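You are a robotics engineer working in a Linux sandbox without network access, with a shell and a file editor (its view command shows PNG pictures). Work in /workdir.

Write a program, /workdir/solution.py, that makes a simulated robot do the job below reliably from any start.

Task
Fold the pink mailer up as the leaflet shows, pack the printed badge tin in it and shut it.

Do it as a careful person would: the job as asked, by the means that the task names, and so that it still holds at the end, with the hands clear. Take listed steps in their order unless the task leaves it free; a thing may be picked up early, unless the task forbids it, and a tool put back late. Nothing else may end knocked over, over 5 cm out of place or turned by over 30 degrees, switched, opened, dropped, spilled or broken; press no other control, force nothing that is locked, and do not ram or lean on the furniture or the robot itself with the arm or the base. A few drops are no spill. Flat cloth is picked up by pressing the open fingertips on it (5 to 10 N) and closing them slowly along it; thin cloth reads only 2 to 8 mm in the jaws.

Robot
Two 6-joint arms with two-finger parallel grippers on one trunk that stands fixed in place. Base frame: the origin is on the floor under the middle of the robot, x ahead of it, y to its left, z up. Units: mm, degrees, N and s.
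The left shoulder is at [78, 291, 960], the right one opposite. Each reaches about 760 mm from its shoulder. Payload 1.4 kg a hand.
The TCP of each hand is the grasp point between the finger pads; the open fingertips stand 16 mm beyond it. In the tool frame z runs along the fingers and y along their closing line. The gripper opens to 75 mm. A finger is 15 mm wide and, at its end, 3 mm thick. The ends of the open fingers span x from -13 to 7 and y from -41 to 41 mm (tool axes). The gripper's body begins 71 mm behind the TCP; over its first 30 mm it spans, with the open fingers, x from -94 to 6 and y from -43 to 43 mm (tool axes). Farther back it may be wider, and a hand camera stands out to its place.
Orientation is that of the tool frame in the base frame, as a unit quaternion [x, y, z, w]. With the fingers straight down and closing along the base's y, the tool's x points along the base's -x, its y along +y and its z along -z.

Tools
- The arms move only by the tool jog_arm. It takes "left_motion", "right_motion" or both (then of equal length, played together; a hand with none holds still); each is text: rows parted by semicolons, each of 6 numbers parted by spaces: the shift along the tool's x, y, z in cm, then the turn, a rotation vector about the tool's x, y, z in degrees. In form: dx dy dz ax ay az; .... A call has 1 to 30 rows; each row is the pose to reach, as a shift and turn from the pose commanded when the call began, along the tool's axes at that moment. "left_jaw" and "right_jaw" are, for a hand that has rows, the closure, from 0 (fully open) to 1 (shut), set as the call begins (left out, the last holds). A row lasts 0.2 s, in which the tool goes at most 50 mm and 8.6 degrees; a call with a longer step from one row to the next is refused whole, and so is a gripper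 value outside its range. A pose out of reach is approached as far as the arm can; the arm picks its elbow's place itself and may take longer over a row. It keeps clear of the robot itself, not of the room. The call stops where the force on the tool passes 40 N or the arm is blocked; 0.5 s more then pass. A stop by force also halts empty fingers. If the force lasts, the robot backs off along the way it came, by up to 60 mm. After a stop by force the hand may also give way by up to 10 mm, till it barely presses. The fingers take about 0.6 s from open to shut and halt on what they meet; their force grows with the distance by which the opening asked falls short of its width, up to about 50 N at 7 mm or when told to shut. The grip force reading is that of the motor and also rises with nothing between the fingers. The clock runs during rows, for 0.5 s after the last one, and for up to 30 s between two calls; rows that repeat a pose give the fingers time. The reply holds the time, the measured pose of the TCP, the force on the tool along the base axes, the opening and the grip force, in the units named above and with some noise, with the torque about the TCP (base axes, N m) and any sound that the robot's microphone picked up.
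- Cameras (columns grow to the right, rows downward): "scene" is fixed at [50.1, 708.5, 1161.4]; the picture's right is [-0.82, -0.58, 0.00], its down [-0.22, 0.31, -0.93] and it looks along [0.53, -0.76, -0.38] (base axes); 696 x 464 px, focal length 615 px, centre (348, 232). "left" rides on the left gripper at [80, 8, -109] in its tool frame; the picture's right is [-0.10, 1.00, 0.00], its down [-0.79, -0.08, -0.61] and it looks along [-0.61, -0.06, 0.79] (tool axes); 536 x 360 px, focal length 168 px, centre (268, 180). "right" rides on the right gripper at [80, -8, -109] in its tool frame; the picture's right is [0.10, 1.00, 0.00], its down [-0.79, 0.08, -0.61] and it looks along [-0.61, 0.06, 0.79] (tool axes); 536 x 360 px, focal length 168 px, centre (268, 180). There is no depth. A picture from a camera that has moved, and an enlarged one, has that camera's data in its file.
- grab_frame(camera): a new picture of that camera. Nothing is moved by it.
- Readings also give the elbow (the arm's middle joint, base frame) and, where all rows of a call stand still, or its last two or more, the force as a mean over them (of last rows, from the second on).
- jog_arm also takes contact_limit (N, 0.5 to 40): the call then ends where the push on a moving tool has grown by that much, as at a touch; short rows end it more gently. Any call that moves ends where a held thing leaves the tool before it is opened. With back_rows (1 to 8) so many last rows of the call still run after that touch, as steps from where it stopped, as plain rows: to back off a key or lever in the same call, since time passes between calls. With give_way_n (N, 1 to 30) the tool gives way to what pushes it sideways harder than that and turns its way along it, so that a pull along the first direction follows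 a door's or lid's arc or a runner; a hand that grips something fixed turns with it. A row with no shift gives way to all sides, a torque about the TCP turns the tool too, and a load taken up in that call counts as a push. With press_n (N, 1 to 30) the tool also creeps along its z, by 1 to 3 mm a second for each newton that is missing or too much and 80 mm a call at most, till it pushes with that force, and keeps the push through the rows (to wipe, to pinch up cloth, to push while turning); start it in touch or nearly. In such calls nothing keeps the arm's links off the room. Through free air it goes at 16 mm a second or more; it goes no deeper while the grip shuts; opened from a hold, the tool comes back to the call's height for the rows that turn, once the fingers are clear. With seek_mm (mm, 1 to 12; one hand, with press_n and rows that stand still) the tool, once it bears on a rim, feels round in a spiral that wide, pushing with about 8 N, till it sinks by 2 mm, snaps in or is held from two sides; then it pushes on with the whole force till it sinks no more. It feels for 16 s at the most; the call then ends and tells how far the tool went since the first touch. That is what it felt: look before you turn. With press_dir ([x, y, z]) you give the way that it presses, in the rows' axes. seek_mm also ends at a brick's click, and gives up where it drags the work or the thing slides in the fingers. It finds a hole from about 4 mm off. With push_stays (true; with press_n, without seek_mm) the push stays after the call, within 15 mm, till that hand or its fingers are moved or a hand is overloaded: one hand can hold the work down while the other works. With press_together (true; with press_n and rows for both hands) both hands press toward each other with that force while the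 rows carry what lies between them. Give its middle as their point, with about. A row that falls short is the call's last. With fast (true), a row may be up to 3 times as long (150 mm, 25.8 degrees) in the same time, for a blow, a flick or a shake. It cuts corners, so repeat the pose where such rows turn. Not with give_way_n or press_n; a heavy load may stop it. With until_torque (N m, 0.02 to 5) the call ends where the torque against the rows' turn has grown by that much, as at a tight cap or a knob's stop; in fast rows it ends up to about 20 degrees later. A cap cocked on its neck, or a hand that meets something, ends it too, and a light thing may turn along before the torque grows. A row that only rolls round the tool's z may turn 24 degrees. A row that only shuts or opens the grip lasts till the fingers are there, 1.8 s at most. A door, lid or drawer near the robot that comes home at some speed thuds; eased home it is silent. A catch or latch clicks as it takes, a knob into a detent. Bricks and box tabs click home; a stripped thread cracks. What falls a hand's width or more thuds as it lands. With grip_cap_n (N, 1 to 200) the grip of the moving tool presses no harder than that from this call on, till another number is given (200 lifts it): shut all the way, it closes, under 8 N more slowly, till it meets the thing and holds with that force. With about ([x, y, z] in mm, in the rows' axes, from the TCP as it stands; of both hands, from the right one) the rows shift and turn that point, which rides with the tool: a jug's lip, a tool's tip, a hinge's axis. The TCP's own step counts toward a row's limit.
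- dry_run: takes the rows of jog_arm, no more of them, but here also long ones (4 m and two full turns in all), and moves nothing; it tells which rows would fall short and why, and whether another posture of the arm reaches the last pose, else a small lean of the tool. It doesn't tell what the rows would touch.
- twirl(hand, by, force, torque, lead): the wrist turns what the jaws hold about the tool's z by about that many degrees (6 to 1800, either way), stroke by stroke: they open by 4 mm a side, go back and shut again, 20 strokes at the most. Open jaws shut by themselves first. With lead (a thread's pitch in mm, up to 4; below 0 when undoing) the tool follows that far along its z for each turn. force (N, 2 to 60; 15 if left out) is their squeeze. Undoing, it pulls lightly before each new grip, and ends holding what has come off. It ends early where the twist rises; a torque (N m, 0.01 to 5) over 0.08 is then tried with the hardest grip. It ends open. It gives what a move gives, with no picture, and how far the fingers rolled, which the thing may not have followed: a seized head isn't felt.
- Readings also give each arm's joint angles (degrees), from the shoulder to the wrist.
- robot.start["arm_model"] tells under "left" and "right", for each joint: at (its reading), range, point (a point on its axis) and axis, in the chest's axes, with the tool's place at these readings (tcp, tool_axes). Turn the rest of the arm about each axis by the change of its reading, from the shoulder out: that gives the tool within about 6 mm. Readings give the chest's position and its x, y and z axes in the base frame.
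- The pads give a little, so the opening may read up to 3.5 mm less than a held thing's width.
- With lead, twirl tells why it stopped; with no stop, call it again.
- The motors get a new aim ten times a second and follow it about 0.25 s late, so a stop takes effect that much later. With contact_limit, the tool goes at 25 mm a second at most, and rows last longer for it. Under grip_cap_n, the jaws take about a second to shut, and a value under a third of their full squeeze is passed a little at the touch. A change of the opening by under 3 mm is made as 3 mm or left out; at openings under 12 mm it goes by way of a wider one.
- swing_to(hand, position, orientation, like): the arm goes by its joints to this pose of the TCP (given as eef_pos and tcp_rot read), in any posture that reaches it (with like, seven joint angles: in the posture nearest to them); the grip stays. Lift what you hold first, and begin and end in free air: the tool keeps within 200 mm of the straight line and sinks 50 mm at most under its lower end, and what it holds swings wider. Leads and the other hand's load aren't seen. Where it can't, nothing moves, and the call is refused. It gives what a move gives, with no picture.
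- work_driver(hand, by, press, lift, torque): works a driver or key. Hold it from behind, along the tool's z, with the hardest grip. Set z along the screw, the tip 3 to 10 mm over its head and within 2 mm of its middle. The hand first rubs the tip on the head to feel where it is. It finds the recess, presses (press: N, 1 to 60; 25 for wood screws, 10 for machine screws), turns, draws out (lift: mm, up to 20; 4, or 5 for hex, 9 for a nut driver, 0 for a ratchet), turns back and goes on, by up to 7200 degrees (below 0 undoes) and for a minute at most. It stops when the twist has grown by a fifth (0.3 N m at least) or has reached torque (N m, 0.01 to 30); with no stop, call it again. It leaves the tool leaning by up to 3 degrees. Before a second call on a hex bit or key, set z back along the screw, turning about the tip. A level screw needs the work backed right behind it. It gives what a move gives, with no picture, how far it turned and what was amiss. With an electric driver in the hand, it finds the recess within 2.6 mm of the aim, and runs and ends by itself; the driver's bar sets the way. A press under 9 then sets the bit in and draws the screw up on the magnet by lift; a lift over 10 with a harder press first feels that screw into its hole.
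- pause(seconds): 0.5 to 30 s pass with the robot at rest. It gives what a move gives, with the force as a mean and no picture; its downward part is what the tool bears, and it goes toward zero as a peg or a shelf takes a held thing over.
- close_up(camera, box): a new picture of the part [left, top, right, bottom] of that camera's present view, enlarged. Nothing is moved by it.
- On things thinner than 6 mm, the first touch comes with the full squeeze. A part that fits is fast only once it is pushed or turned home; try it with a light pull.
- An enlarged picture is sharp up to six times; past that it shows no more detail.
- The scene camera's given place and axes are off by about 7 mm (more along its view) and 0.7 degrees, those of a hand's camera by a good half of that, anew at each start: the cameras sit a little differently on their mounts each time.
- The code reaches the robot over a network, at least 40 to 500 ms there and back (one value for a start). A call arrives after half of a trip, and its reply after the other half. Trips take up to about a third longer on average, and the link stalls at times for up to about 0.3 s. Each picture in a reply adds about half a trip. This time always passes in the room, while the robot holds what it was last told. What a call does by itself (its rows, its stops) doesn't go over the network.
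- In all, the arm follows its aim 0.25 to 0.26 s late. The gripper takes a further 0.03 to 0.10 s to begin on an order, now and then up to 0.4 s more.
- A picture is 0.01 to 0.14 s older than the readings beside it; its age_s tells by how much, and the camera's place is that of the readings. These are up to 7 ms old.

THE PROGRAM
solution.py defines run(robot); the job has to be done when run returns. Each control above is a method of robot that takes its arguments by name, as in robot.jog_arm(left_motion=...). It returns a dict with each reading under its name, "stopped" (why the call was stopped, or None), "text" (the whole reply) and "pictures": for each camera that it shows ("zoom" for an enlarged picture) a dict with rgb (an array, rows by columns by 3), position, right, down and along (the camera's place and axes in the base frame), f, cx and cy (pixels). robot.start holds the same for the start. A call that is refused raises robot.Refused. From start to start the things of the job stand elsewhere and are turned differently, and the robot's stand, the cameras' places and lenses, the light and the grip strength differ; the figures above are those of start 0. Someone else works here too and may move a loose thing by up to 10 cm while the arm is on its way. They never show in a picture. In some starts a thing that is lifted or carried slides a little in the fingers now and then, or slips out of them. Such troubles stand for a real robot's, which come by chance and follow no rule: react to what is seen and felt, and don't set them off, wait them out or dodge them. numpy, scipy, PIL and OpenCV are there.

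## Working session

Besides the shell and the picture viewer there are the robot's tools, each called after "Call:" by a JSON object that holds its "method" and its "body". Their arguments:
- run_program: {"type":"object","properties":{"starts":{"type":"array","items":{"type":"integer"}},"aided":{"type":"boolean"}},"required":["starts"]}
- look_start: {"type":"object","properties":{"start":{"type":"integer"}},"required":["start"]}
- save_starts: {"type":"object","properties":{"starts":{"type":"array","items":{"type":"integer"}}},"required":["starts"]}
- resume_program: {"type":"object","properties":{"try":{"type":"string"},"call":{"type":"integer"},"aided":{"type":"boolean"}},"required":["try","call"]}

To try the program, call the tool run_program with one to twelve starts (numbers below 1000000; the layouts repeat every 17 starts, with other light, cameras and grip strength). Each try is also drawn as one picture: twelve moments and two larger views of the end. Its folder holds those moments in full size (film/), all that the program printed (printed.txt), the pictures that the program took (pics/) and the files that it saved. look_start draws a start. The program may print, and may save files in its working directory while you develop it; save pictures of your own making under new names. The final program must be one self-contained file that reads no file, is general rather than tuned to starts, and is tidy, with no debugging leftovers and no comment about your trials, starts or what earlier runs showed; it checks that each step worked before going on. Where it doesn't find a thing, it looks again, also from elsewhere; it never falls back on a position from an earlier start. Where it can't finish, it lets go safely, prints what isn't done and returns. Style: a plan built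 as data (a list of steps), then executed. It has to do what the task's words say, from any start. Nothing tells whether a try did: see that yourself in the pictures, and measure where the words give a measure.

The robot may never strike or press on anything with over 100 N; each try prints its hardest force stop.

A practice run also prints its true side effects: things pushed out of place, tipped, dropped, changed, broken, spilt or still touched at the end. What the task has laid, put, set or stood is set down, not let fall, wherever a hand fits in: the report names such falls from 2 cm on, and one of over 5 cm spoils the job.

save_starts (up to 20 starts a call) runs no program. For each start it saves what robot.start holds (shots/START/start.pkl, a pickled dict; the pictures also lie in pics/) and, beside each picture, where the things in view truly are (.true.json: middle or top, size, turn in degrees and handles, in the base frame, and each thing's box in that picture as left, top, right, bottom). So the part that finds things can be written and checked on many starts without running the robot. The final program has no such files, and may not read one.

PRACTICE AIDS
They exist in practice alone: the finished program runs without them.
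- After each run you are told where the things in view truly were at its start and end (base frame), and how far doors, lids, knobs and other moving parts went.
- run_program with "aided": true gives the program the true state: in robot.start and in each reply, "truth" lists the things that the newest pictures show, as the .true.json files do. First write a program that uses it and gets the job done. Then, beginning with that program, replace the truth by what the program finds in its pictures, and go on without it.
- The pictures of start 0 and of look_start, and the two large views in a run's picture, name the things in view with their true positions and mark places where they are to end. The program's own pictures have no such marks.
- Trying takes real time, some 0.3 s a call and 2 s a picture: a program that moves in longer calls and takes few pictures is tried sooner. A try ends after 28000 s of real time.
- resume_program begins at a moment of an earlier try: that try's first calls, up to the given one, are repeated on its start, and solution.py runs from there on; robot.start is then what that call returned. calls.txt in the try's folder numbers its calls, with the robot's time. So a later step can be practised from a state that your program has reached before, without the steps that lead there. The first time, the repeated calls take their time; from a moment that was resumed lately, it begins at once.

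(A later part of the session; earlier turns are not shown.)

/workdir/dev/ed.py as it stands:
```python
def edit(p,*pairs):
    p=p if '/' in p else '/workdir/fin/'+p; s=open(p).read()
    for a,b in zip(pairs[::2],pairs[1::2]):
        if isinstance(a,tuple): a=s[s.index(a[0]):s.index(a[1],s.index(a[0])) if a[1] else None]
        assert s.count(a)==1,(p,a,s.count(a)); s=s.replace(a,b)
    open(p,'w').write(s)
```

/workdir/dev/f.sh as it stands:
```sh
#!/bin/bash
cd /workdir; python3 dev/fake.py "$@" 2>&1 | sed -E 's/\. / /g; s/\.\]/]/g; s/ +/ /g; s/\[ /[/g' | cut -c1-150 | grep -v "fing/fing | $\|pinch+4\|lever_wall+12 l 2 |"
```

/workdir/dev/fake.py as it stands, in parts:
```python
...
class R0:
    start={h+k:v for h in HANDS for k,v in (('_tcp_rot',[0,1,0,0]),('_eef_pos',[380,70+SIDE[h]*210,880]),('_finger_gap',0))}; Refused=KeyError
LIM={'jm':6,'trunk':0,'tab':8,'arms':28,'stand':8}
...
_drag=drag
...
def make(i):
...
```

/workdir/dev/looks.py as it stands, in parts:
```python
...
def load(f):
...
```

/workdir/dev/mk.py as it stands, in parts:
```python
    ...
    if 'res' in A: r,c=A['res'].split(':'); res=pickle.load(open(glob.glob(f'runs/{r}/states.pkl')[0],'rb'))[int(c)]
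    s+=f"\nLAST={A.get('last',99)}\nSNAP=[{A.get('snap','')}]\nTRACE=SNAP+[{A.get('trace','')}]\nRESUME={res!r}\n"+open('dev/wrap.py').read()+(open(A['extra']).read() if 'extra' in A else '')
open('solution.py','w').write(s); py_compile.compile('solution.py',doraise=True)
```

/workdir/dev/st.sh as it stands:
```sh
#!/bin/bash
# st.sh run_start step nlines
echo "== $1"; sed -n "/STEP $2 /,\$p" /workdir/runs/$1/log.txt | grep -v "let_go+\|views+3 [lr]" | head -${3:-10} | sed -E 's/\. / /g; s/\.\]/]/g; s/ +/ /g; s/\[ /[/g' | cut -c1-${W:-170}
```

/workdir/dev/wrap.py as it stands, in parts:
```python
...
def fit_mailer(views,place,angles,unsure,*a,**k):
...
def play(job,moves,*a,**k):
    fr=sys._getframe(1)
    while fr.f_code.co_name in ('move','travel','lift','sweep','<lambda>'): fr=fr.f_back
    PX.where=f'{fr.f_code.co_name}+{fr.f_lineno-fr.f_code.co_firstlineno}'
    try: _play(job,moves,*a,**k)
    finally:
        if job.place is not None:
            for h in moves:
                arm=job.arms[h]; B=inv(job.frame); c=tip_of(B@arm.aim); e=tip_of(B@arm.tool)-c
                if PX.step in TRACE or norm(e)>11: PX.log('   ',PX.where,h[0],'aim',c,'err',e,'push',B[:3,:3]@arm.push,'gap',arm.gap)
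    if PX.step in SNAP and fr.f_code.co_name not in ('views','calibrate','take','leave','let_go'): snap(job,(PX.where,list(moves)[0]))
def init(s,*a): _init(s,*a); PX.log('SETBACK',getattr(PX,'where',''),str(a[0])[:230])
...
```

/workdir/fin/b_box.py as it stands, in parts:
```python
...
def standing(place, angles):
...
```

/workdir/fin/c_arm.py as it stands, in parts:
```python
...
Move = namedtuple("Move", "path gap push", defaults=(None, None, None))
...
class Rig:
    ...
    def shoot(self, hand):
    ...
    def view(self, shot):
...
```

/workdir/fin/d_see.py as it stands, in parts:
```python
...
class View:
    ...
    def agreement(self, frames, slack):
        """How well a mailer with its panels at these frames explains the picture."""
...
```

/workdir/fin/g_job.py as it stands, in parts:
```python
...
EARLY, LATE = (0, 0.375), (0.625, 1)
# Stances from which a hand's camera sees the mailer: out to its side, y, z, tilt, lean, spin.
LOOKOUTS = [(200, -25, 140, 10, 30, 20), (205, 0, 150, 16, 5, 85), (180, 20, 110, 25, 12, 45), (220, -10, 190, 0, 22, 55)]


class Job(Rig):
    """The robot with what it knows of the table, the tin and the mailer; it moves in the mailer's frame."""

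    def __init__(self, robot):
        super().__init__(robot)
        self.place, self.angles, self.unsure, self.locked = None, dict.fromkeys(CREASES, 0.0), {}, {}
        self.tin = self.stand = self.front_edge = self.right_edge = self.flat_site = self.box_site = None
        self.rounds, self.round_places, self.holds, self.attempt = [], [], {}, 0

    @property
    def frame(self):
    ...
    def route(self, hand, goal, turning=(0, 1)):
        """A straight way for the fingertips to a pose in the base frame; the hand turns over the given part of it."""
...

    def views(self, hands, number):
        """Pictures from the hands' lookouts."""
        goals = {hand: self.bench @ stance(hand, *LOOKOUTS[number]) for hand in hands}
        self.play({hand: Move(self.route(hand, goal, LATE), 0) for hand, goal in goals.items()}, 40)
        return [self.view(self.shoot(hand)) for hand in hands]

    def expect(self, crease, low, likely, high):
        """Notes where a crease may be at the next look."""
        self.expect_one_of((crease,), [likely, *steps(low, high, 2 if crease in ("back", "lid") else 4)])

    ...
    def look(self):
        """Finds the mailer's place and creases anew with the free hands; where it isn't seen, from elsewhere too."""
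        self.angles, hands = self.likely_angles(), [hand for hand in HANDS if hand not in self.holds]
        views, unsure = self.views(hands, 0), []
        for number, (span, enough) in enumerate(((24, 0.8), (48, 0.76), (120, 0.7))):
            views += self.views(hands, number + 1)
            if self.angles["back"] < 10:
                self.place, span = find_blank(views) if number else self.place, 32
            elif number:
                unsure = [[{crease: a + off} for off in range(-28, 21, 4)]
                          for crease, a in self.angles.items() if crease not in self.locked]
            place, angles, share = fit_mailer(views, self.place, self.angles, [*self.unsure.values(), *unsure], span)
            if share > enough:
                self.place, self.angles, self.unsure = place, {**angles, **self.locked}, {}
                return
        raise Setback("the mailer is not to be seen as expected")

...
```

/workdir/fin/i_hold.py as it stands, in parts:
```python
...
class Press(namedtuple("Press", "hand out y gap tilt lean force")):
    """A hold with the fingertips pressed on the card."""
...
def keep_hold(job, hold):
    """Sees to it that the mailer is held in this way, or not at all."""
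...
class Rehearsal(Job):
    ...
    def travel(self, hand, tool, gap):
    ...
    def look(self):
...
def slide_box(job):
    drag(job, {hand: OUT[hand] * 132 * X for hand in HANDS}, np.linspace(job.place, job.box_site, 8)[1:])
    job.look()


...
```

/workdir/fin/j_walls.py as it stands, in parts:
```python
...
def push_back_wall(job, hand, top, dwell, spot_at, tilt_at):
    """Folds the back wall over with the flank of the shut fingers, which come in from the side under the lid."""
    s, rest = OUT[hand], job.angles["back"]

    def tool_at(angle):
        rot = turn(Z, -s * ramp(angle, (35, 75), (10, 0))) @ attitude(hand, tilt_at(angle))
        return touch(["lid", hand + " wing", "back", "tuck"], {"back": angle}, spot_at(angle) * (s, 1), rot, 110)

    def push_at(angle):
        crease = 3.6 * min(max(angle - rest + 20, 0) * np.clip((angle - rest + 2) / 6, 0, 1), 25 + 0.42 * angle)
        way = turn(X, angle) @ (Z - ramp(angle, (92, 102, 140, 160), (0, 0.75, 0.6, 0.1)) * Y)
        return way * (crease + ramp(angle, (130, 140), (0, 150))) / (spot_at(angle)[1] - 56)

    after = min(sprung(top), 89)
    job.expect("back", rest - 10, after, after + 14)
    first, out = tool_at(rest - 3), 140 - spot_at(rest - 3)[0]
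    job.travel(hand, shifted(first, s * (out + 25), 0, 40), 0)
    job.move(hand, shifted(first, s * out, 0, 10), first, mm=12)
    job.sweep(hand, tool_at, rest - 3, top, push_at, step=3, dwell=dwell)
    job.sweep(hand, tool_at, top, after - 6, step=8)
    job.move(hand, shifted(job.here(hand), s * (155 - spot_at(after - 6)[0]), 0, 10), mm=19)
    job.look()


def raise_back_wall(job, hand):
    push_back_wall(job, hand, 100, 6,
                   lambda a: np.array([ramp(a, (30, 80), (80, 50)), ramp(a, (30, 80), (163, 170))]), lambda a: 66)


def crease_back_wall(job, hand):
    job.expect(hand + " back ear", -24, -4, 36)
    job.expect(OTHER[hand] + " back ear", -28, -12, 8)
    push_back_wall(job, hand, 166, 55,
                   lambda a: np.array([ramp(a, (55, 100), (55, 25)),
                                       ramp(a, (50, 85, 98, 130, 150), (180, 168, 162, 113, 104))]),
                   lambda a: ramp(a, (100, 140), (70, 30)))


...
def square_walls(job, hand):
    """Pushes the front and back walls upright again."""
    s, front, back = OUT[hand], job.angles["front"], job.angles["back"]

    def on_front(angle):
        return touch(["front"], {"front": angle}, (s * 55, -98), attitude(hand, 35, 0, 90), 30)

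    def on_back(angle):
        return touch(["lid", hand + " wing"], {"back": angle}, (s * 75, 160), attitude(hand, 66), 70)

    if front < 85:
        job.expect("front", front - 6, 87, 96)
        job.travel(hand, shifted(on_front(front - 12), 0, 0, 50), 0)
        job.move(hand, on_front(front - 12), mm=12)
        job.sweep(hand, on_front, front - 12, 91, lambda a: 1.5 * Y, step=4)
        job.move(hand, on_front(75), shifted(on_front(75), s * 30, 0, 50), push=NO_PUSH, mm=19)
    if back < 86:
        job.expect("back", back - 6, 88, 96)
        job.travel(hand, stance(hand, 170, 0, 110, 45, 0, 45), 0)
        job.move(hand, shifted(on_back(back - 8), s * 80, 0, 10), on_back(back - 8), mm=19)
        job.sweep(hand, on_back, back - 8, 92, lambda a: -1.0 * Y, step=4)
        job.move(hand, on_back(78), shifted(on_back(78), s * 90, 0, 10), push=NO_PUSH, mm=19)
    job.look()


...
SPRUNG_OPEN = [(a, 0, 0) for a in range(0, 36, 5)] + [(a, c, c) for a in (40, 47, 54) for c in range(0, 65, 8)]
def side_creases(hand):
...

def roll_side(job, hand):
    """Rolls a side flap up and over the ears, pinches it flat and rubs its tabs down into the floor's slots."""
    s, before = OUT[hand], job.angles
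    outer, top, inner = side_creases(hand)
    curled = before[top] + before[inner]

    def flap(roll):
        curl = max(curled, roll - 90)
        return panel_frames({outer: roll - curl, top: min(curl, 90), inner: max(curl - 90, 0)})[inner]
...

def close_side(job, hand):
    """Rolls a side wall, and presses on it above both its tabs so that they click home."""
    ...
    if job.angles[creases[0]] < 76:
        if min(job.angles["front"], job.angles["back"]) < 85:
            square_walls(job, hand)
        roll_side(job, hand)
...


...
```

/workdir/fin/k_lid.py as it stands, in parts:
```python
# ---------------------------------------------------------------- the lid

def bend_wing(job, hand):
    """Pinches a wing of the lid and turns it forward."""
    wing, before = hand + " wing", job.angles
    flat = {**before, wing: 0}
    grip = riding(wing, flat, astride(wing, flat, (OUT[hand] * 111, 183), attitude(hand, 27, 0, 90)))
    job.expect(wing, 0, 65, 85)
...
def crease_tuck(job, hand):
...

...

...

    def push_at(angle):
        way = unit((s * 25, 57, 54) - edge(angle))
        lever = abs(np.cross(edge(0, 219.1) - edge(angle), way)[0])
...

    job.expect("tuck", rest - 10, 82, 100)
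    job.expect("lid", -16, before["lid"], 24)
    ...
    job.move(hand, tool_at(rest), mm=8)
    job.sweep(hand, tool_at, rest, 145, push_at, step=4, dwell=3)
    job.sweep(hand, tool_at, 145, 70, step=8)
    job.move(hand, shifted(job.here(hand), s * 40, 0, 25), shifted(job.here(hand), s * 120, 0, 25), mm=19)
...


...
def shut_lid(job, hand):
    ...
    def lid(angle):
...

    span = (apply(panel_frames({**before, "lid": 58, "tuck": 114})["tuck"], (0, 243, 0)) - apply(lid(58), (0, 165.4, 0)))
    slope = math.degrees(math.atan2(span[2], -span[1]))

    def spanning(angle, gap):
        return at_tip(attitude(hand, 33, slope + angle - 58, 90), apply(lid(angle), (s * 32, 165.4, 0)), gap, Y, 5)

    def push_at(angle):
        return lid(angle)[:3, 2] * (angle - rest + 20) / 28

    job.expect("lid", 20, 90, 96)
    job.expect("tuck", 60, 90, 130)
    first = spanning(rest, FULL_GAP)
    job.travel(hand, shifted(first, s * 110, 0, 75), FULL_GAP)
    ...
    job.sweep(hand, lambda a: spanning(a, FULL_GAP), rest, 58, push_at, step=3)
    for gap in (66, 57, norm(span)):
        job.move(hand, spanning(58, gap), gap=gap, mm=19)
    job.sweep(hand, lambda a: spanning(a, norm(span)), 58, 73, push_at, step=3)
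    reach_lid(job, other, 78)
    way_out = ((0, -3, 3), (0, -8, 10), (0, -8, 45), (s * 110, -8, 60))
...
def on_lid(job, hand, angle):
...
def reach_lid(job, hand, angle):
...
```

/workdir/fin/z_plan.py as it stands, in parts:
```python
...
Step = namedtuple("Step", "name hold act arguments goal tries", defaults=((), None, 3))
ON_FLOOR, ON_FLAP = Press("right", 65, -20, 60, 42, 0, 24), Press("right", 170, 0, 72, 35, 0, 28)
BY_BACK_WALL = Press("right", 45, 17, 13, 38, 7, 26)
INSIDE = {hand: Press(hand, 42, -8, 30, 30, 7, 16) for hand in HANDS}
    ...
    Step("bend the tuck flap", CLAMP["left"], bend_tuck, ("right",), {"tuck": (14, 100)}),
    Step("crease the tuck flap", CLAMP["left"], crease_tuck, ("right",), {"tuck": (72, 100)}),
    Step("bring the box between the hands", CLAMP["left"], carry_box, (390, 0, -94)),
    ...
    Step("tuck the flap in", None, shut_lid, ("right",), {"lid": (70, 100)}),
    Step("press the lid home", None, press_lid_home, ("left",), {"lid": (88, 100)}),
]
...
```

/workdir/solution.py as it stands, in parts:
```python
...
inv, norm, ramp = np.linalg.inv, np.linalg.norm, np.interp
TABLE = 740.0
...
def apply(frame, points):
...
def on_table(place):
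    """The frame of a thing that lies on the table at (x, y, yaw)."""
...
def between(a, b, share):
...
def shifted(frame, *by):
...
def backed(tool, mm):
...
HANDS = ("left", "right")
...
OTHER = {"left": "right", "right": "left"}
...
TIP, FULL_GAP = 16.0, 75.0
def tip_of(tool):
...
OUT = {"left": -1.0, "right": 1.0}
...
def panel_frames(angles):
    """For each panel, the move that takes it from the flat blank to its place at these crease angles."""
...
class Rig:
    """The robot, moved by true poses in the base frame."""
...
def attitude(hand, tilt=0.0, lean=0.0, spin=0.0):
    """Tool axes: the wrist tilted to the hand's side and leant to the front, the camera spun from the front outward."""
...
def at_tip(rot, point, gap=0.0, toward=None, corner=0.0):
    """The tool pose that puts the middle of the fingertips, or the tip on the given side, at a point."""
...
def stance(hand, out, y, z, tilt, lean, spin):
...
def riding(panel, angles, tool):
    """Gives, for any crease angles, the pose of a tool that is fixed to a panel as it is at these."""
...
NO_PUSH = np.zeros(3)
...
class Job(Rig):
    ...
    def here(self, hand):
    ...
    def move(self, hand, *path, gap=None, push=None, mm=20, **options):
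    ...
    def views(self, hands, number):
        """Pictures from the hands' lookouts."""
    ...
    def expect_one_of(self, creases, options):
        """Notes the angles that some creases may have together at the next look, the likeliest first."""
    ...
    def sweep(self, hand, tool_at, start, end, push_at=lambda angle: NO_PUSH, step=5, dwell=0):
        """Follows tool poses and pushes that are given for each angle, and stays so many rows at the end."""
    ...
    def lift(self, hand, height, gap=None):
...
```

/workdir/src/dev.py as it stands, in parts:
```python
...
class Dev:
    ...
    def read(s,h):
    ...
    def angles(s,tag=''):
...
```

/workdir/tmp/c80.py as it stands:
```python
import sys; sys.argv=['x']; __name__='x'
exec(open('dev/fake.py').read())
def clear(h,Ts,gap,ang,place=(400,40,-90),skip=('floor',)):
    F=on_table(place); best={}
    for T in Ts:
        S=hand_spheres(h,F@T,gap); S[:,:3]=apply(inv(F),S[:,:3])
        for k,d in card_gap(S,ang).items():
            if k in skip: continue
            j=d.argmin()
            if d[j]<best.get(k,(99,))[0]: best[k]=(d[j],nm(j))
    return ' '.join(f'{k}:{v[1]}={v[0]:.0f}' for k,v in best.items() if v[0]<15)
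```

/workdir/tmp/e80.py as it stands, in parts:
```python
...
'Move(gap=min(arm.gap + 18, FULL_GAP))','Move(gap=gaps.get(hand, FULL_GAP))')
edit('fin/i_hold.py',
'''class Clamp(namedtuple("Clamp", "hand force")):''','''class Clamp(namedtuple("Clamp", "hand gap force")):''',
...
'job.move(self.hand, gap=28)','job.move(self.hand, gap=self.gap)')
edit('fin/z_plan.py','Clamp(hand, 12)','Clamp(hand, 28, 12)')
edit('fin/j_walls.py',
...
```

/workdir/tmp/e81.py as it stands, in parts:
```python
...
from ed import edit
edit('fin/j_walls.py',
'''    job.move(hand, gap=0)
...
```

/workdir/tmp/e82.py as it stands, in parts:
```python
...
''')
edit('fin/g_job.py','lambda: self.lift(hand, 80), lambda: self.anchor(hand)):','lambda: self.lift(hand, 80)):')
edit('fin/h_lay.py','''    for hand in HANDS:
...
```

```bash
cd /workdir && cat > tmp/e83.py <<'EOF'
import sys; sys.path.insert(0,'dev')
from ed import edit
edit('fin/j_walls.py',
'''    job.sweep(hand, tool_at, rest - 3, top, push_at, step=3, dwell=dwell)
    job.sweep(hand, tool_at, top, after - 6, step=8)
''','''    job.sweep(hand, tool_at, rest - 3, top, push_at, step=3, dwell=6)
    job.sweep(hand, tool_at, top, top - 14, lambda a: 0.85 * push_at(a), step=7, dwell=dwell)
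    job.sweep(hand, tool_at, top - 14, after - 6, step=8)
''',
'push_back_wall(job, hand, 100, 6,','push_back_wall(job, hand, 100, 0,',
'push_back_wall(job, hand, 166, 55,','push_back_wall(job, hand, 166, 70,',
('def roll_side(job, hand):','def close_side('),
'''def curl_flap(job, hand):
    """Rolls a side flap up and over the ears with one finger, which takes it at its raised edge."""
    s, (outer, top, inner) = OUT[hand], side_creases(hand)

    def flap(roll):
        return panel_frames(dict(zip((outer, top, inner), np.clip(roll - np.array([0, 90, 180]), 0, 90))))[inner]

    def tool_at(roll):
        edge, face = apply(flap(roll), [(s * 204.8, 0, 0), (s * 193, 0, 0)])
        edge, face = edge + (s * 3, 0, -16), face + (s * ramp(roll, (150, 200), (2, 0)), 0, 3)
        return at_tip(attitude(hand, ramp(roll, (40, 110), (20, 0)), ramp(roll, (30, 70), (15, 28))),
                      edge + (face - edge) * ramp(roll, (70, 95), (0, 1)), 62, -s * X)

    def push_at(roll):
        way = flap(roll)[:3, :3] @ (Z - s * X * ramp(roll, (20, 70), (0.8, 0.1)))
        return way * ramp(roll, (25, 88, 100), (1, 1.5, 3))

    first = tool_at(job.angles[outer])
    job.travel(hand, shifted(first, s * 12, 0, 50), 62)
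    job.move(hand, shifted(first, s * 12, 0, 0), first, mm=10)
    job.sweep(hand, tool_at, job.angles[outer], 245, push_at, step=4.5)


def curl_sprung_flap(job, hand):
    """Brings a side flap that has sprung open, still curled, back over the ears between both fingers."""
    s, outer = OUT[hand], hand + " outer"
    cradle = riding(outer, {outer: 90}, at_tip(attitude(hand, 15, 20), (s * 95, 0, 42), 44, s * X))
    start = job.angles[outer] - 6
    job.travel(hand, shifted(cradle({outer: start}), s * 35, 0, 45), 44)
    job.move(hand, cradle({outer: start}), mm=10)
    job.sweep(hand, lambda a: cradle({outer: a}), start, 90, lambda a: -2 * s * X)
    job.move(hand, stance(hand, 76, 0, 36, 5, 25, 0), stance(hand, 87, 0, 22, 0, 28, 0),
             push=[(-s, 0, -3), (s, 0, -2)], mm=5)


def roll_side(job, hand):
    """Curls a side flap over the ears, pinches it flat and rubs its tabs down into the floor's slots."""
    s, creases, straddling = OUT[hand], side_creases(hand), stance(hand, 90, 0, 18, 0, 28, 0)
    job.expect_one_of(creases, [(90, 80, 99), *SPRUNG_OPEN])
    (curl_sprung_flap if job.angles[creases[1]] + job.angles[creases[2]] > 50 else curl_flap)(job, hand)
    job.clicks = 0
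    job.move(hand, *(between(job.here(hand), straddling, t) for t in (0.2, 0.5, 0.8, 1)), gap=30, push=NO_PUSH, mm=19)
    job.lift(job.holds.pop(OTHER[hand]).hand, 12)
    # The card's snap as it is pinched flat may stop the arm.
    with contextlib.suppress(Setback):
        job.move(hand, gap=0)
    job.move(hand, straddling, gap=0, mm=19)
    job.move(hand, gap=0, grip_cap_n=11 + 2 * job.attempt)
    with contextlib.suppress(Setback):
        for force in range(12, 31, 3):
            job.move(hand, push=-force * Z)
            if job.clicks or tip_of(job.arms[hand].tool)[2] < TABLE + 10:
                break
    job.move(hand, push=NO_PUSH)
    job.move(hand, gap=FULL_GAP, grip_cap_n=200)
    job.move(hand, backed(job.here(hand), 75), mm=19)
    job.lift(OTHER[hand], 90)
    job.look()


''',
'''    s, creases, straddling = OUT[hand], side_creases(hand), stance''','''    creases, straddling = side_creases(hand), stance''',
'job.sweep(hand, on_back, back - 8, 92, lambda a: -1.0 * Y, step=4)','job.sweep(hand, on_back, back - 8, 90, lambda a: -0.8 * Y, step=4)',
'''        if min(job.angles["front"], job.angles["back"]) < 85:''','''        if min(job.angles["front"], job.angles["back"]) < 84:''')
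edit('fin/z_plan.py','Press("right", 45, 17, 13, 38, 7, 26)','Press("right", 45, 18, 13, 38, 11, 26)')
edit('fin/i_hold.py','{hand: OUT[hand] * 132 * X for hand in HANDS}','{hand: np.array([OUT[hand] * 132, -25, 0]) for hand in HANDS}')
EOF
python3 tmp/e83.py; cat > tmp/c82.py <<'EOF'
exec(open('tmp/c80.py').read())
for i in L:
    job=make(i); job.place=job.flat_site; job.angles['back']=91; job.show=True; print(i,job.flat_site,job.box_site,end=' ')
    rec=[]; _p=Rig.play
    def pl(job,moves,*a,**k):
        for h,m in moves.items(): rec.extend((h,T) for T in m.path or []); job.arms[h].aim=m.path[-1]
    Rig.play=pl; job.views(HANDS,1); rec.clear(); p0=job.place
    _drag(job,{hand: np.array([OUT[hand] * 132, -25, 0]) for hand in HANDS},np.linspace(job.place, job.box_site, 8)[1:])
    for h in HANDS: print('|',clear(h,[inv(on_table(p0))@T for g,T in rec if g==h][:12],0,{'back':91},p0,skip=('floor',h+' outer',h+' top',h+' inner')),end='')
    print(); Rig.play=_p
job=make(0); job.place=job.box_site; job.show=True
for h in HANDS:
    job.angles.update({'back':88,'front':88,h+' outer':47,h+' top':40,h+' inner':63}); job.holds={}; job.views(HANDS,1); keep_hold(job,INSIDE[OTHER[h]]); roll_side(job,h)
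EOF
python3 tmp/c82.py; python3 dev/mk.py res=059_start14:639 snap=32 last=32; sed -i 's/^def run(robot):\n    global PX//' solution.py; echo 'PLAN[32]=PLAN[32]._replace(tries=1)' >> solution.py
```

```text
Traceback (most recent call last):
  File "/workdir/tmp/c82.py", line 3, in <module>
    job=make(i); job.place=job.flat_site; job.angles['back']=91; job.show=True; print(i,job.flat_site,job.box_site,end=' ')
  File "<string>", line 52, in make
  File "<string>", line 846, in __init__
  File "<string>", line 366, in __init__
  File "<string>", line 321, in __init__
  File "<string>", line 328, in take
KeyError: 'left_joint angles'
```

Call:
{"method": "resume_program", "body": {"try": "059_start14", "call": 639, "aided": true}}

```text
start 14: the program ran to its end; ended at 1456 s after 55 calls; force stops 0; side effects: none; picture: runs/061_start14/film.png
truly, at the start (base frame, mm): pink mailer middle [470.0, 161.0, 741.0], turned -76.0 degrees; printed badge tin middle [520.0, -170.0, 752.0], turned 20.0 degrees; pink mailer inside top [474.0, 162.0, 743.0], turned -76.0 degrees; pink mailer front wall middle [390.0, 141.0, 741.0], turned to 0.0 degrees (shut 90.0, open 0.0); pink mailer left front ear middle [363.0, 252.0, 741.0], turned to -0.0 degrees (shut 90.0, open 0.0); pink mailer left outer wall middle [441.0, 277.0, 741.0], turned to -0.0 degrees (shut 90.0, open 0.0); pink mailer left wall top middle [434.0, 306.0, 741.0], turned to 0.0 degrees (shut 90.0, open 0.0); pink mailer left inner wall middle [427.0, 334.0, 741.0], turned to 0.0 degrees (shut 90.0, open 0.0); pink mailer right front ear middle [418.0, 30.0, 741.0], turned to -0.0 degrees (shut 90.0, open 0.0); pink mailer left back ear middle [522.0, 292.0, 741.0], turned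 to 0.0 degrees (shut 90.0, open 0.0); pink mailer back wall middle [551.0, 181.0, 741.0], turned to -0.0 degrees (shut 90.0, open 0.0); pink mailer right outer wall middle [499.0, 44.0, 741.0], turned to -0.0 degrees (shut 90.0, open 0.0); pink mailer right wall top middle [506.0, 15.0, 741.0], turned to 0.0 degrees (shut 90.0, open 0.0); pink mailer right back ear middle [577.0, 69.0, 741.0], turned to 0.0 degrees (shut 90.0, open 0.0); pink mailer right inner wall middle [513.0, -13.0, 741.0], turned to 0.0 degrees (shut 90.0, open 0.0); pink mailer left lid wing middle [606.0, 299.0, 741.0], turned to 0.0 degrees (shut 90.0, open 0.0)
truly, at the end (base frame, mm): pink mailer middle [379.0, 0.0, 741.0], turned -97.0 degrees; pink mailer right wall top middle [369.0, -90.0, 794.0], turned to 90.6 degrees (shut 90.0, open 0.0); pink mailer left wall top middle [390.0, 90.0, 794.0], turned to 91.2 degrees (shut 90.0, open 0.0); pink mailer right outer wall middle [368.0, -93.0, 768.0], turned to 89.5 degrees (shut 90.0, open 0.0); pink mailer left outer wall middle [390.0, 93.0, 768.0], turned to 89.5 degrees (shut 90.0, open 0.0); pink mailer right inner wall middle [369.0, -86.0, 768.0], turned to 88.6 degrees (shut 90.0, open 0.0); pink mailer left lid wing middle [389.0, 81.0, 773.0], turned to 92.2 degrees (shut 90.0, open 0.0); pink mailer lid middle [380.0, 0.0, 792.0], turned to 91.3 degrees (shut 90.0, open 0.0); pink mailer back wall middle [435.0, -6.0, 768.0], turned to 91.1 degrees (shut 90.0, open 0.0); pink mailer front wall middle [323.0, 6.0, 768.0], turned to 89.4 degrees (shut 90.0, open 0.0); pink mailer tuck flap middle [326.0, 6.0, 767.0], turned to 88.2 degrees (shut 90.0, open 0.0)
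truly, parts that move: pink mailer front wall turns from 90 (shut) to 0 (open) degrees: 0 at the start, 0 to 150.5 on the way, 89.4 at the end; pink mailer left front ear turns from 90 (shut) to 0 (open) degrees: -0 at the start, -42.7 to 172 on the way, 89.5 at the end; pink mailer left outer wall turns from 90 (shut) to 0 (open) degrees: -0 at the start, -0 to 90 on the way, 89.5 at the end; pink mailer left wall top turns from 90 (shut) to 0 (open) degrees: 0 at the start, -0.3 to 98.8 on the way, 91.2 at the end; pink mailer left inner wall turns from 90 (shut) to 0 (open) degrees: 0 at the start, 0 to 106.9 on the way, 88 at the end; pink mailer right front ear turns from 90 (shut) to 0 (open) degrees: -0 at the start, -42.3 to 172 on the way, 89.5 at the end; pink mailer left back ear turns from 90 (shut) to 0 (open) degrees: 0 at the start, -74.6 to 172 on the way, 89.5 at the end; pink mailer back wall turns from 90 (shut) to 0 (open) degrees: -0 at the start, -0 to 161.2 on the way, 91.1 at the end
```

```bash
cd /workdir; sed -i "s/('_finger_gap',0))/('_finger_gap',0),('_joint angles',[0]*7))/" dev/fake.py; grep -n "finger_gap" dev/mock.py | cut -c1-200; W=120 dev/st.sh 061_start14 32 36; ls runs/061_start14/*.png | tr '\n' ' '; cat dev/sheet.py
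```

```text
21:        for h in HANDS: r.update({h+'_eef_pos':s.T[h][:3,3],h+'_tcp_rot':Rotation.from_matrix(s.T[h][:3,:3]).as_quat(),h+'_finger_gap':s.G[h],h+'_wrist_force':[0,0,0]})
== 061_start14
[639] STEP 32 tuck the flap in t=1398
[640] shut_lid+20 r aim [138 -12 188] err [1 -0 -1] push [0 0 0] gap 75.1
[642] snap [381 0 -95] lfe=90 lo=90 lt=91 li=88 rfe=90 ro=90 rt=91 rbe=90 ri=89 lw=92 lid=36 rw=88 tuck=77
[643] shut_lid+21 r aim [28 -12 188] err [0 -0 -1] push [0 0 0] gap 75.1
[645] snap [381 0 -95] front=90
[646] shut_lid+22 r aim [28 -12 113] err [-1 -1 1] push [0 0 0] gap 75.1
[648] snap [381 0 -95] back=91 lid=39
[649] shut_lid+23 r aim [28 -29 85] err [-1 -3 0] push [-0 -1 -1] gap 75.1
[651] snap [378 -0 -95] lid=60
[652] shut_lid+25 r aim [28 -24 85] err [-1 -6 -0] push [-0 -1 -1] gap 65.9
[654] snap [377 -0 -95] tuck=85
[655] shut_lid+25 r aim [28 -20 86] err [-1 -9 0] push [-0 -1 -1] gap 57.0
[657] snap [376 0 -96] tuck=96
[658] shut_lid+25 r aim [28 -17 86] err [-1 -8 -0] push [-0 -1 -1] gap 51.3
[660] snap [379 0 -96] tuck=105
[661] shut_lid+26 r aim [28 -23 66] err [-2 -6 1] push [-0 -1 -2] gap 51.0
[663] snap [381 1 -96] lid=76 tuck=102
[664] reach_lid+2 l aim [-150 -30 133] err [-0 -1 -0] push [0 0 0] gap 0.0
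[666] snap [381 1 -96] 
[667] reach_lid+3 l aim [-40 -28 113] err [-0 -0 -1] push [0 0 0] gap 0.0
[669] snap [381 1 -96] 
[670] reach_lid+4 l aim [-40 -30 76] err [-2 -3 -1] push [0 0 -2] gap 0.0
[672] snap [381 1 -96] lid=80 tuck=98
[673] shut_lid+29 r aim [138 -31 126] err [-0 -0 -0] push [0 0 0] gap 70.2
[675] snap [379 0 -97] lbe=90
[676] press_lid+2 l aim [-40 -32 56] err [-3 -3 0] push [0 0 -3] gap 0.0
[678] snap [379 1 -97] lid=91 tuck=88
[679] press_lid+3 l aim [-40 -32 56] err [-4 -3 -1] push [0 0 -6] gap 0.0
[681] snap [379 1 -97] 
[682] press_lid+4 l aim [-40 -32 56] err [-2 -2 0] push [0 0 0] gap 0.0
[684] snap [379 -0 -97] 
[685] press_lid+5 l aim [-40 -32 130] err [-2 0 -1] push [0 0 0] gap 0.0
[687] snap [379 -0 -96] 
[693] look[(0.97)] [386 1 -96] err [7 1 0] front=89 back=91 lid=91 tuck=85 lfe=90 lbe=90 lw=90(92) lo=90 lt=90 li=90 rfe
[694] END t=1456
runs/061_start14/film.png runs/061_start14/s640_shut_lid+20.png runs/061_start14/s643_shut_lid+21.png runs/061_start14/s646_shut_lid+22.png runs/061_start14/s649_shut_lid+23.png runs/061_start14/s652_shut_lid+25.png runs/061_start14/s655_shut_lid+25.png runs/061_start14/s658_shut_lid+25.png runs/061_start14/s661_shut_lid+26.png runs/061_start14/s664_reach_lid+2.png runs/061_start14/s667_reach_lid+3.png runs/061_start14/s670_reach_lid+4.png runs/061_start14/s673_shut_lid+29.png runs/061_start14/s676_press_lid+2.png runs/061_start14/s679_press_lid+3.png runs/061_start14/s682_press_lid+4.png runs/061_start14/s685_press_lid+5.png import sys,glob,numpy as np
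from PIL import Image
r=sys.argv[1]; fs=[glob.glob(f'/workdir/runs/{r}*/s{n}_*.png')[0] for n in sys.argv[2:]]
Image.fromarray(np.vstack([np.array(Image.open(f)) for f in fs])).save('/workdir/tmp/v.png')
```

```bash
cd /workdir && sed -i "s/h+'_finger_gap':s.G\[h\],/h+'_finger_gap':s.G[h],h+'_joint angles':[0]*7,/" dev/mock.py; python3 dev/sheet.py 061 649 658 661; python3 tmp/c82.py | cut -c1-170
```

```text
0 [367.  40. -87.] [404.  40. -90.] | | 
1 [328.  40. -87.] [400  40 -90] | | 
2 [329.  40. -87.] [400  40 -90] | | 
3 [366.  40. -87.] [403.  40. -90.] | | 
4 [260. 160. -87.] [400  40 -90] | | right wing:rail=12
5 [326.  40. -87.] [400  40 -90] | | 
6 [368.  40. -87.] [405.  40. -90.] | | 
7 [345.  40. -87.] [400  40 -90] | | 
8 [345.  40. -87.] [400  40 -90] | | 
9 [365.  40. -87.] [402.  40. -90.] | | 
11 [367.  40. -87.] [404.  40. -90.] | | 
12 [345.  40. -87.] [400  40 -90] | | 
```

View /workdir/tmp/v.png

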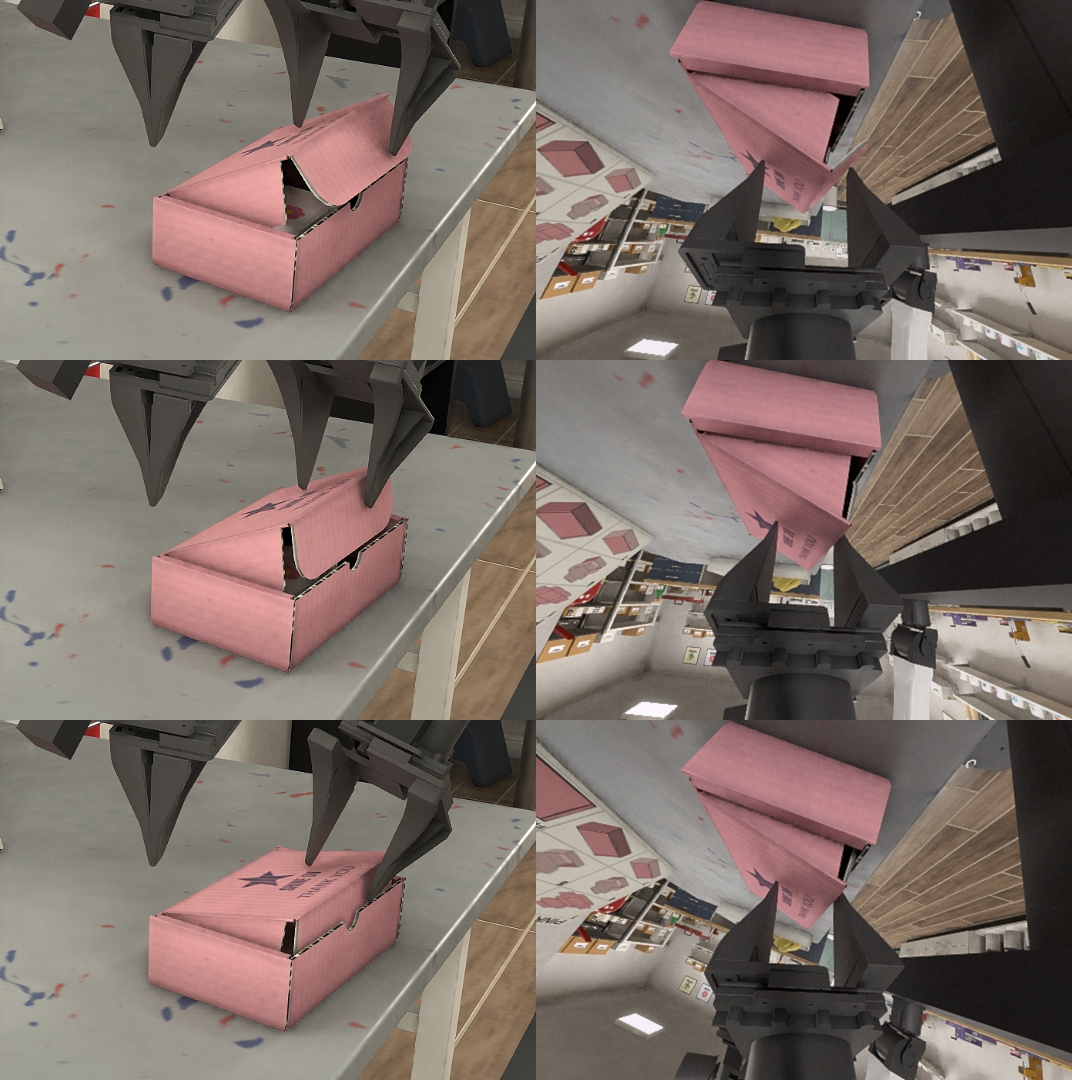

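```bash
cd /workdir && cat > tmp/e84.py <<'EOF'
import sys; sys.path.insert(0,'dev')
from ed import edit
edit('fin/k_lid.py',
('''    span = (apply(''','''    def push_at(angle):
        return lid(angle)'''),
'''    def spanning(angle, gap):
        return at_tip(attitude(hand, 33, angle - 51, 90), apply(lid(angle), (s * 32, 165, 0)), gap, Y, 5)

''',
'''    job.expect("lid", 20, 90, 96)
    job.expect("tuck", 60, 90, 130)
''','''    job.expect_one_of(("lid", "tuck"), TUCKED_IN + NOT_TUCKED_IN)
''',
('''    for gap in (66, 57''','''    reach_lid(job, other, 78)'''),
'''    for gap in (66, 57, 48, 40):
        job.move(hand, *[spanning(58, gap)] * 2, gap=gap, mm=19)
    job.sweep(hand, lambda a: spanning(a, 40), 58, 73, push_at, step=3)
''',
('''    job.expect("lid", 20, 90, 96)
    job.sweep(hand, lambda a: on_lid''','''    job.move(hand, push=NO_PUSH)
    job.lift(hand, 130)'''),
'''    """Presses the lid down, and keeps it there till its crease has taken a set."""
    job.expect_one_of(("lid", "tuck"), TUCKED_IN + NOT_TUCKED_IN)
    job.sweep(hand, lambda a: on_lid(job, hand, a), start, 91, lambda a: -3 * Z, step=3)
    job.move(hand, push=-6 * Z)
    job.robot.pause(seconds=25)
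''',
'''# ---------------------------------------------------------------- the lid

''','''# ---------------------------------------------------------------- the lid

TUCKED_IN = [(lid, 179 - lid) for lid in range(91, 66, -2)]
NOT_TUCKED_IN = [(lid, tuck) for lid in range(30, 66, 4) for tuck in range(55, 90, 8)]


''',
'job.expect("tuck", rest - 10, 82, 100)','job.expect("tuck", rest - 10, 74, 100)',
'rest, 145, push_at, step=4, dwell=3)','rest, 138, push_at, step=4, dwell=3)',
'tool_at, 145, 70, step=8)','tool_at, 138, 64, step=8)')
edit('fin/z_plan.py','{"tuck": (72, 100)}','{"tuck": (64, 100)}','{"lid": (88, 100)}),','{"lid": (88, 100)}, 5),')
EOF
python3 tmp/e84.py; sed -n '/^def agreement/,$p' fin/d_see.py; cat tmp/u1.py; python3 tmp/c82.py 2>&1| tail -n +13 | cut -c1-170
```

```text
import os; os.environ['OMP_NUM_THREADS']=os.environ['OPENBLAS_NUM_THREADS']='1'
exec(open('dev/looks.py').read())
cv2.setNumThreads(1)
from multiprocessing import Pool
def one(f):
    V,place,ang,U,tp,ta=load(f)
    if isinstance(U,dict): U=[[{c:a} for a in [l,*steps(lo,hi,2 if c in('back','lid') else 4)]] for c,(lo,l,hi) in U.items()]
    p,a,sh=fit_mailer(V,place,ang,U); w=wrong(a,{k:v for k,v in ta.items() if 'inner' not in k})
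    return f'{f[14:-4]} {len(V)} {sh:.2f} {w} | ' if (w or sh<.8) and ta.get('back',0)>5 else ''
if __name__=='__main__':
  for r in sys.argv[1:]: print(''.join(Pool(2).map(one,sorted(glob.glob(f'runs/{r}/look*.pkl')))))
```

```bash
cd /workdir && grep -n "^def \|^class \|    def " fin/d_see.py; sed -n '/^def fit_mailer/,$p' fin/d_see.py; cat dev/looks.py; python3 tmp/c82.py 2>&1| tail -n 4 | cut -c1-170
```

```text
7:def sample(image, pixels):
12:def nearest_drop(level, strength, pixels, normals, reach):
25:class View:
28:    def __init__(self, picture, camera, balls):
39:    def depth_of_balls(self, centres, radii):
47:    def edge_distances(self):
56:    def rays(self, pixels):
59:    def pixels(self, local):
62:    def cells(self, local):
69:    def rim(self, frames, chosen=True):
84:        def depth_of_card(pixels):
96:    def on_edges(self, local, normals, slack):
102:    def agreement(self, frames, slack):
112:    def match(self, frames, reach, chosen=True):
121:    def misses(self, frames, rim):
125:def robust_step(misses, x, prior, spread, scale):
137:def refine_mailer(views, place, angles):
143:    def frames(x):
155:def search_place(views, place, angles, span, step):
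170:def fit_mailer(views, place, angles, unsure, span=24):
174:    def merit(option):
def fit_mailer(views, place, angles, unsure, span=24):
    """Finds the mailer near a place. Unsure holds lists of options, each of which gives some creases' angles."""
    expected, angles = angles, dict(angles)

    def merit(option):
        frames = standing(place, {**angles, **option})
        surprise = sum(abs(angle - expected[crease]) for crease, angle in option.items())
        return sum(view.agreement(frames, 2.5) for view in views) - min(surprise / 8, 2.5)

    place = refine_mailer(views, search_place(views, place, angles, span, 4 if span < 50 else 8), angles)[0]
    for options in unsure * min(len(unsure), 2):
        angles.update(max(options, key=merit))
    return refine_mailer(views, place, angles)


import sys,glob,pickle,time
exec(''.join(open(f).read() for f in sorted(glob.glob('fin/[a-f]_*.py'))))
from PIL import Image
np.set_printoptions(precision=1,suppress=True,linewidth=200)
def short(k): return ''.join(w[0] for w in k.split()) if ' ' in k else k
def load(f):
    V,place,ang,unsure,a,(tp,ta)=pickle.load(open(f,'rb')); return [View(*v) for v in V],place,ang,unsure,tp,ta
def draw(V,place,ang,name='tmp/v.png',z=2):
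    ims=[]
    for v in V:
        im=cv2.resize(v.rgb.astype(np.uint8),None,fx=z,fy=z,interpolation=cv2.INTER_CUBIC); rim=v.rim(inv(v.camera)@standing(place,ang))
        for p in rim.pixel: cv2.circle(im,tuple(int(x) for x in (p+.5)*z),1,(0,255,255),-1)
        c=np.clip(np.median(rim.pixel,0),(150,110),(386,250)).astype(int)*z; ims.append(im[c[1]-110*z:c[1]+110*z,c[0]-150*z:c[0]+150*z])
    Image.fromarray(np.hstack(ims)).save(name)
def wrong(a,ta,t=4.5): return ' '.join(f'{short(k)}={a[k]:.0f}({v:.0f})' for k,v in ta.items() if abs(a[k]-v)>t and 'top' not in k)
8 [345.  40. -87.] [400  40 -90] | | 
9 [365.  40. -87.] [402.  40. -90.] | | 
11 [367.  40. -87.] [404.  40. -90.] | | 
12 [345.  40. -87.] [400  40 -90] | | 
```

```bash
cd /workdir && cat > tmp/u2.py <<'EOF'
import os; os.environ['OMP_NUM_THREADS']=os.environ['OPENBLAS_NUM_THREADS']='1'
exec(open('dev/looks.py').read())
cv2.setNumThreads(1)
O=[(lid, 179 - lid) for lid in range(91, 66, -2)]+[(lid, tuck) for lid in range(30, 66, 4) for tuck in range(55, 90, 8)]
for f in sorted(glob.glob('runs/05[79]_*/look*.pkl')+glob.glob('runs/061_*/look*.pkl')):
    if int(f[-7:-4])<560: continue
    d=pickle.load(open(f,'rb'))
    if d[-1][1].get('lid',0)<45: continue
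    V,place,ang,U,tp,ta=load(f); ang={**ang,'lid':91,'tuck':88}
    p,a,sh=fit_mailer(V,place,ang,[[dict(lid=l,tuck=t) for l,t in O]])
    sc=[sum(v.agreement(standing(p,{**a,'lid':l,'tuck':179-l}),2.5) for v in V) for l in (91,87,83,79)]
    print(f[5:-4],f"{sh:.2f} lid {a['lid']:.0f}({ta['lid']:.0f}) tuck {a['tuck']:.0f}({ta.get('tuck',0):.0f})",np.round(sc))
EOF
python3 tmp/u2.py
```

```text
057_start0/look604 0.97 lid 83(83) tuck 96(0) [1012. 1016. 1023. 1007.]
057_start0/look618 0.96 lid 86(91) tuck 90(0) [1019. 1017.  990.  966.]
057_start6/look593 0.96 lid 90(91) tuck 88(0) [1015. 1014.  986.  962.]
057_start8/look603 0.96 lid 86(91) tuck 90(0) [962. 958. 934. 910.]
057_start9/look591 0.95 lid 86(91) tuck 86(0) [1073. 1071. 1043. 1017.]
059_start1/look672 0.93 lid 86(91) tuck 90(0) [982. 980. 952. 929.]
059_start10/look640 0.95 lid 81(81) tuck 98(0) [961. 966. 978. 967.]
059_start10/look654 0.94 lid 83(83) tuck 96(0) [960. 964. 968. 947.]
059_start2/look687 0.95 lid 86(91) tuck 90(0) [958. 955. 929. 905.]
059_start3/look699 0.94 lid 82(82) tuck 96(0) [1009. 1013. 1022. 1016.]
059_start3/look713 0.94 lid 83(82) tuck 97(0) [1011. 1016. 1021. 1002.]
059_start3/look726 0.93 lid 86(90) tuck 86(0) [1041. 1039. 1012.  987.]
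061_start14/look693 0.94 lid 86(91) tuck 86(0) [1003. 1004.  975.  947.]
```

```bash
cd /workdir && cat > tmp/e85.py <<'EOF'
import sys; sys.path.insert(0,'dev')
from ed import edit
edit('fin/g_job.py',
('LOOKOUTS = [','\n\nclass Job'),
'''LOOKOUTS = [(200, -25, 140, 10, 30, 20), (205, 0, 150, 16, 5, 85), (180, 20, 110, 25, 12, 45),
            (220, -10, 190, 0, 22, 55)]
LEVEL_WITH_LID = (160, 10, 70, 52, 0, 90)
''',
('    def views(self','    def expect('),
'''    def withdraw(self, hands, lookout):
        goals = {hand: self.bench @ stance(hand, *lookout) for hand in hands}
        self.play({hand: Move(self.route(hand, goal, LATE), 0) for hand, goal in goals.items()}, 40)

    def views(self, hands, lookout):
        self.withdraw(hands, lookout)
        return [self.view(self.shoot(hand)) for hand in hands]

''',
('        views, unsure = self.views(hands, 0), []','            if self.angles["back"] < 10'),
'''        lookouts = [LEVEL_WITH_LID] * int(self.angles["lid"] > 65) + LOOKOUTS[1:]
        views, unsure = self.views(hands, LOOKOUTS[0]), []
        for number, (span, enough) in enumerate(((24, 0.8), (48, 0.76), (120, 0.7))):
            views += self.views(hands, lookouts[number])
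''')
edit('fin/z_plan.py','''{"lid": (88, 100)}, 5),
''','''{"lid": (88, 100)}, 5),
    Step("take the hands away", None, Job.withdraw, (HANDS, LOOKOUTS[-1])),
''')
edit('dev/wrap.py',"('views','calibrate'","('withdraw','calibrate'")
EOF
python3 tmp/e85.py; sed -i 's/job.views(HANDS,1)/job.views(HANDS,LOOKOUTS[1])/g' tmp/c82.py; sed -i 's/views+3/withdraw+2/' dev/st.sh; dev/f.sh 0 22 34 show | tr '\n' ';'; echo; cat dev/layouts.py; python3 - <<'EOF'
import pickle,numpy as np
np.set_printoptions(precision=1,suppress=True,linewidth=200)
L=pickle.load(open('/workdir/dev/layouts.pkl','rb')); print(L[4])
EOF
sed -n '/^class Stand/,/^def find_stand/p' fin/e_find.py
```

```text
== 0 [367 40 -87] [502 -181 51]; 22 bring the left wing within reach; 23 bend the left wing; 24 crease the left wing; 25 bring the right wing within reach; 26 bend the right wing; 27 crease the right wing; 28 bend the tuck flap; 29 crease the tuck flap; 30 bring the box between the hands; 31 crease the lid; 32 tuck the flap in;Traceback (most recent call last):; File "/workdir/dev/fake.py", line 59, in <module>; try: carry_out(job,step); ~~~~~~~~~^^^^^^^^^^; File "<string>", line 1827, in carry_out; File "<string>", line 1737, in shut_lid; File "<string>", line 1757, in press_lid;AttributeError: type object 'R0' has no attribute 'pause';
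exec(open('tmp/t4.py').read().split("if __name__")[0])
L={}
for i in IDS:
    V,P,T=loadsurvey(i); tin=find_tin(V,(420,0),450); S=find_stand(V,P); ex=find_table_edge(V,0,P[0]-30,(-200,400)); ey=find_table_edge(V,1,tin[1]-55,(ex+20,700))
    L[i]=(P,tin,tuple(S),ex,ey); print(i,P.round(),tin.round(),S.frame[0,3].round(),S[1:],ex.round(),ey.round())
pickle.dump(L,open('dev/layouts.pkl','wb'))
(array([366.4, 227.9,  34.7]), array([ 357. , -168.9,   -3.5]), (array([[  0.9,   0.2,   0.5, 510.1],
       [ -0.2,   1. ,  -0.1,   0. ],
       [ -0.5,   0. ,   0.9, 740. ],
       [  0. ,   0. ,   0. ,   1. ]]), np.int64(10), np.int64(470)), np.float64(135.4321014945764), np.float64(-424.87535964164397))
class Stand(namedtuple("Stand", "frame right left")):
    """The leaflet's stand: the frame of its sloping face, x pointing into it, and its ends along y."""

    def clearance(self, points):
        x, y, _ = np.moveaxis(apply(inv(self.frame), points), -1, 0)
        return np.max([-x, self.right - y, y - self.left], 0)


def stand_frame(x, yaw, slope):
    return pose(turn(Z, yaw) @ turn(Y, slope), (x, 0, TABLE))


def find_stand(views, place):
```

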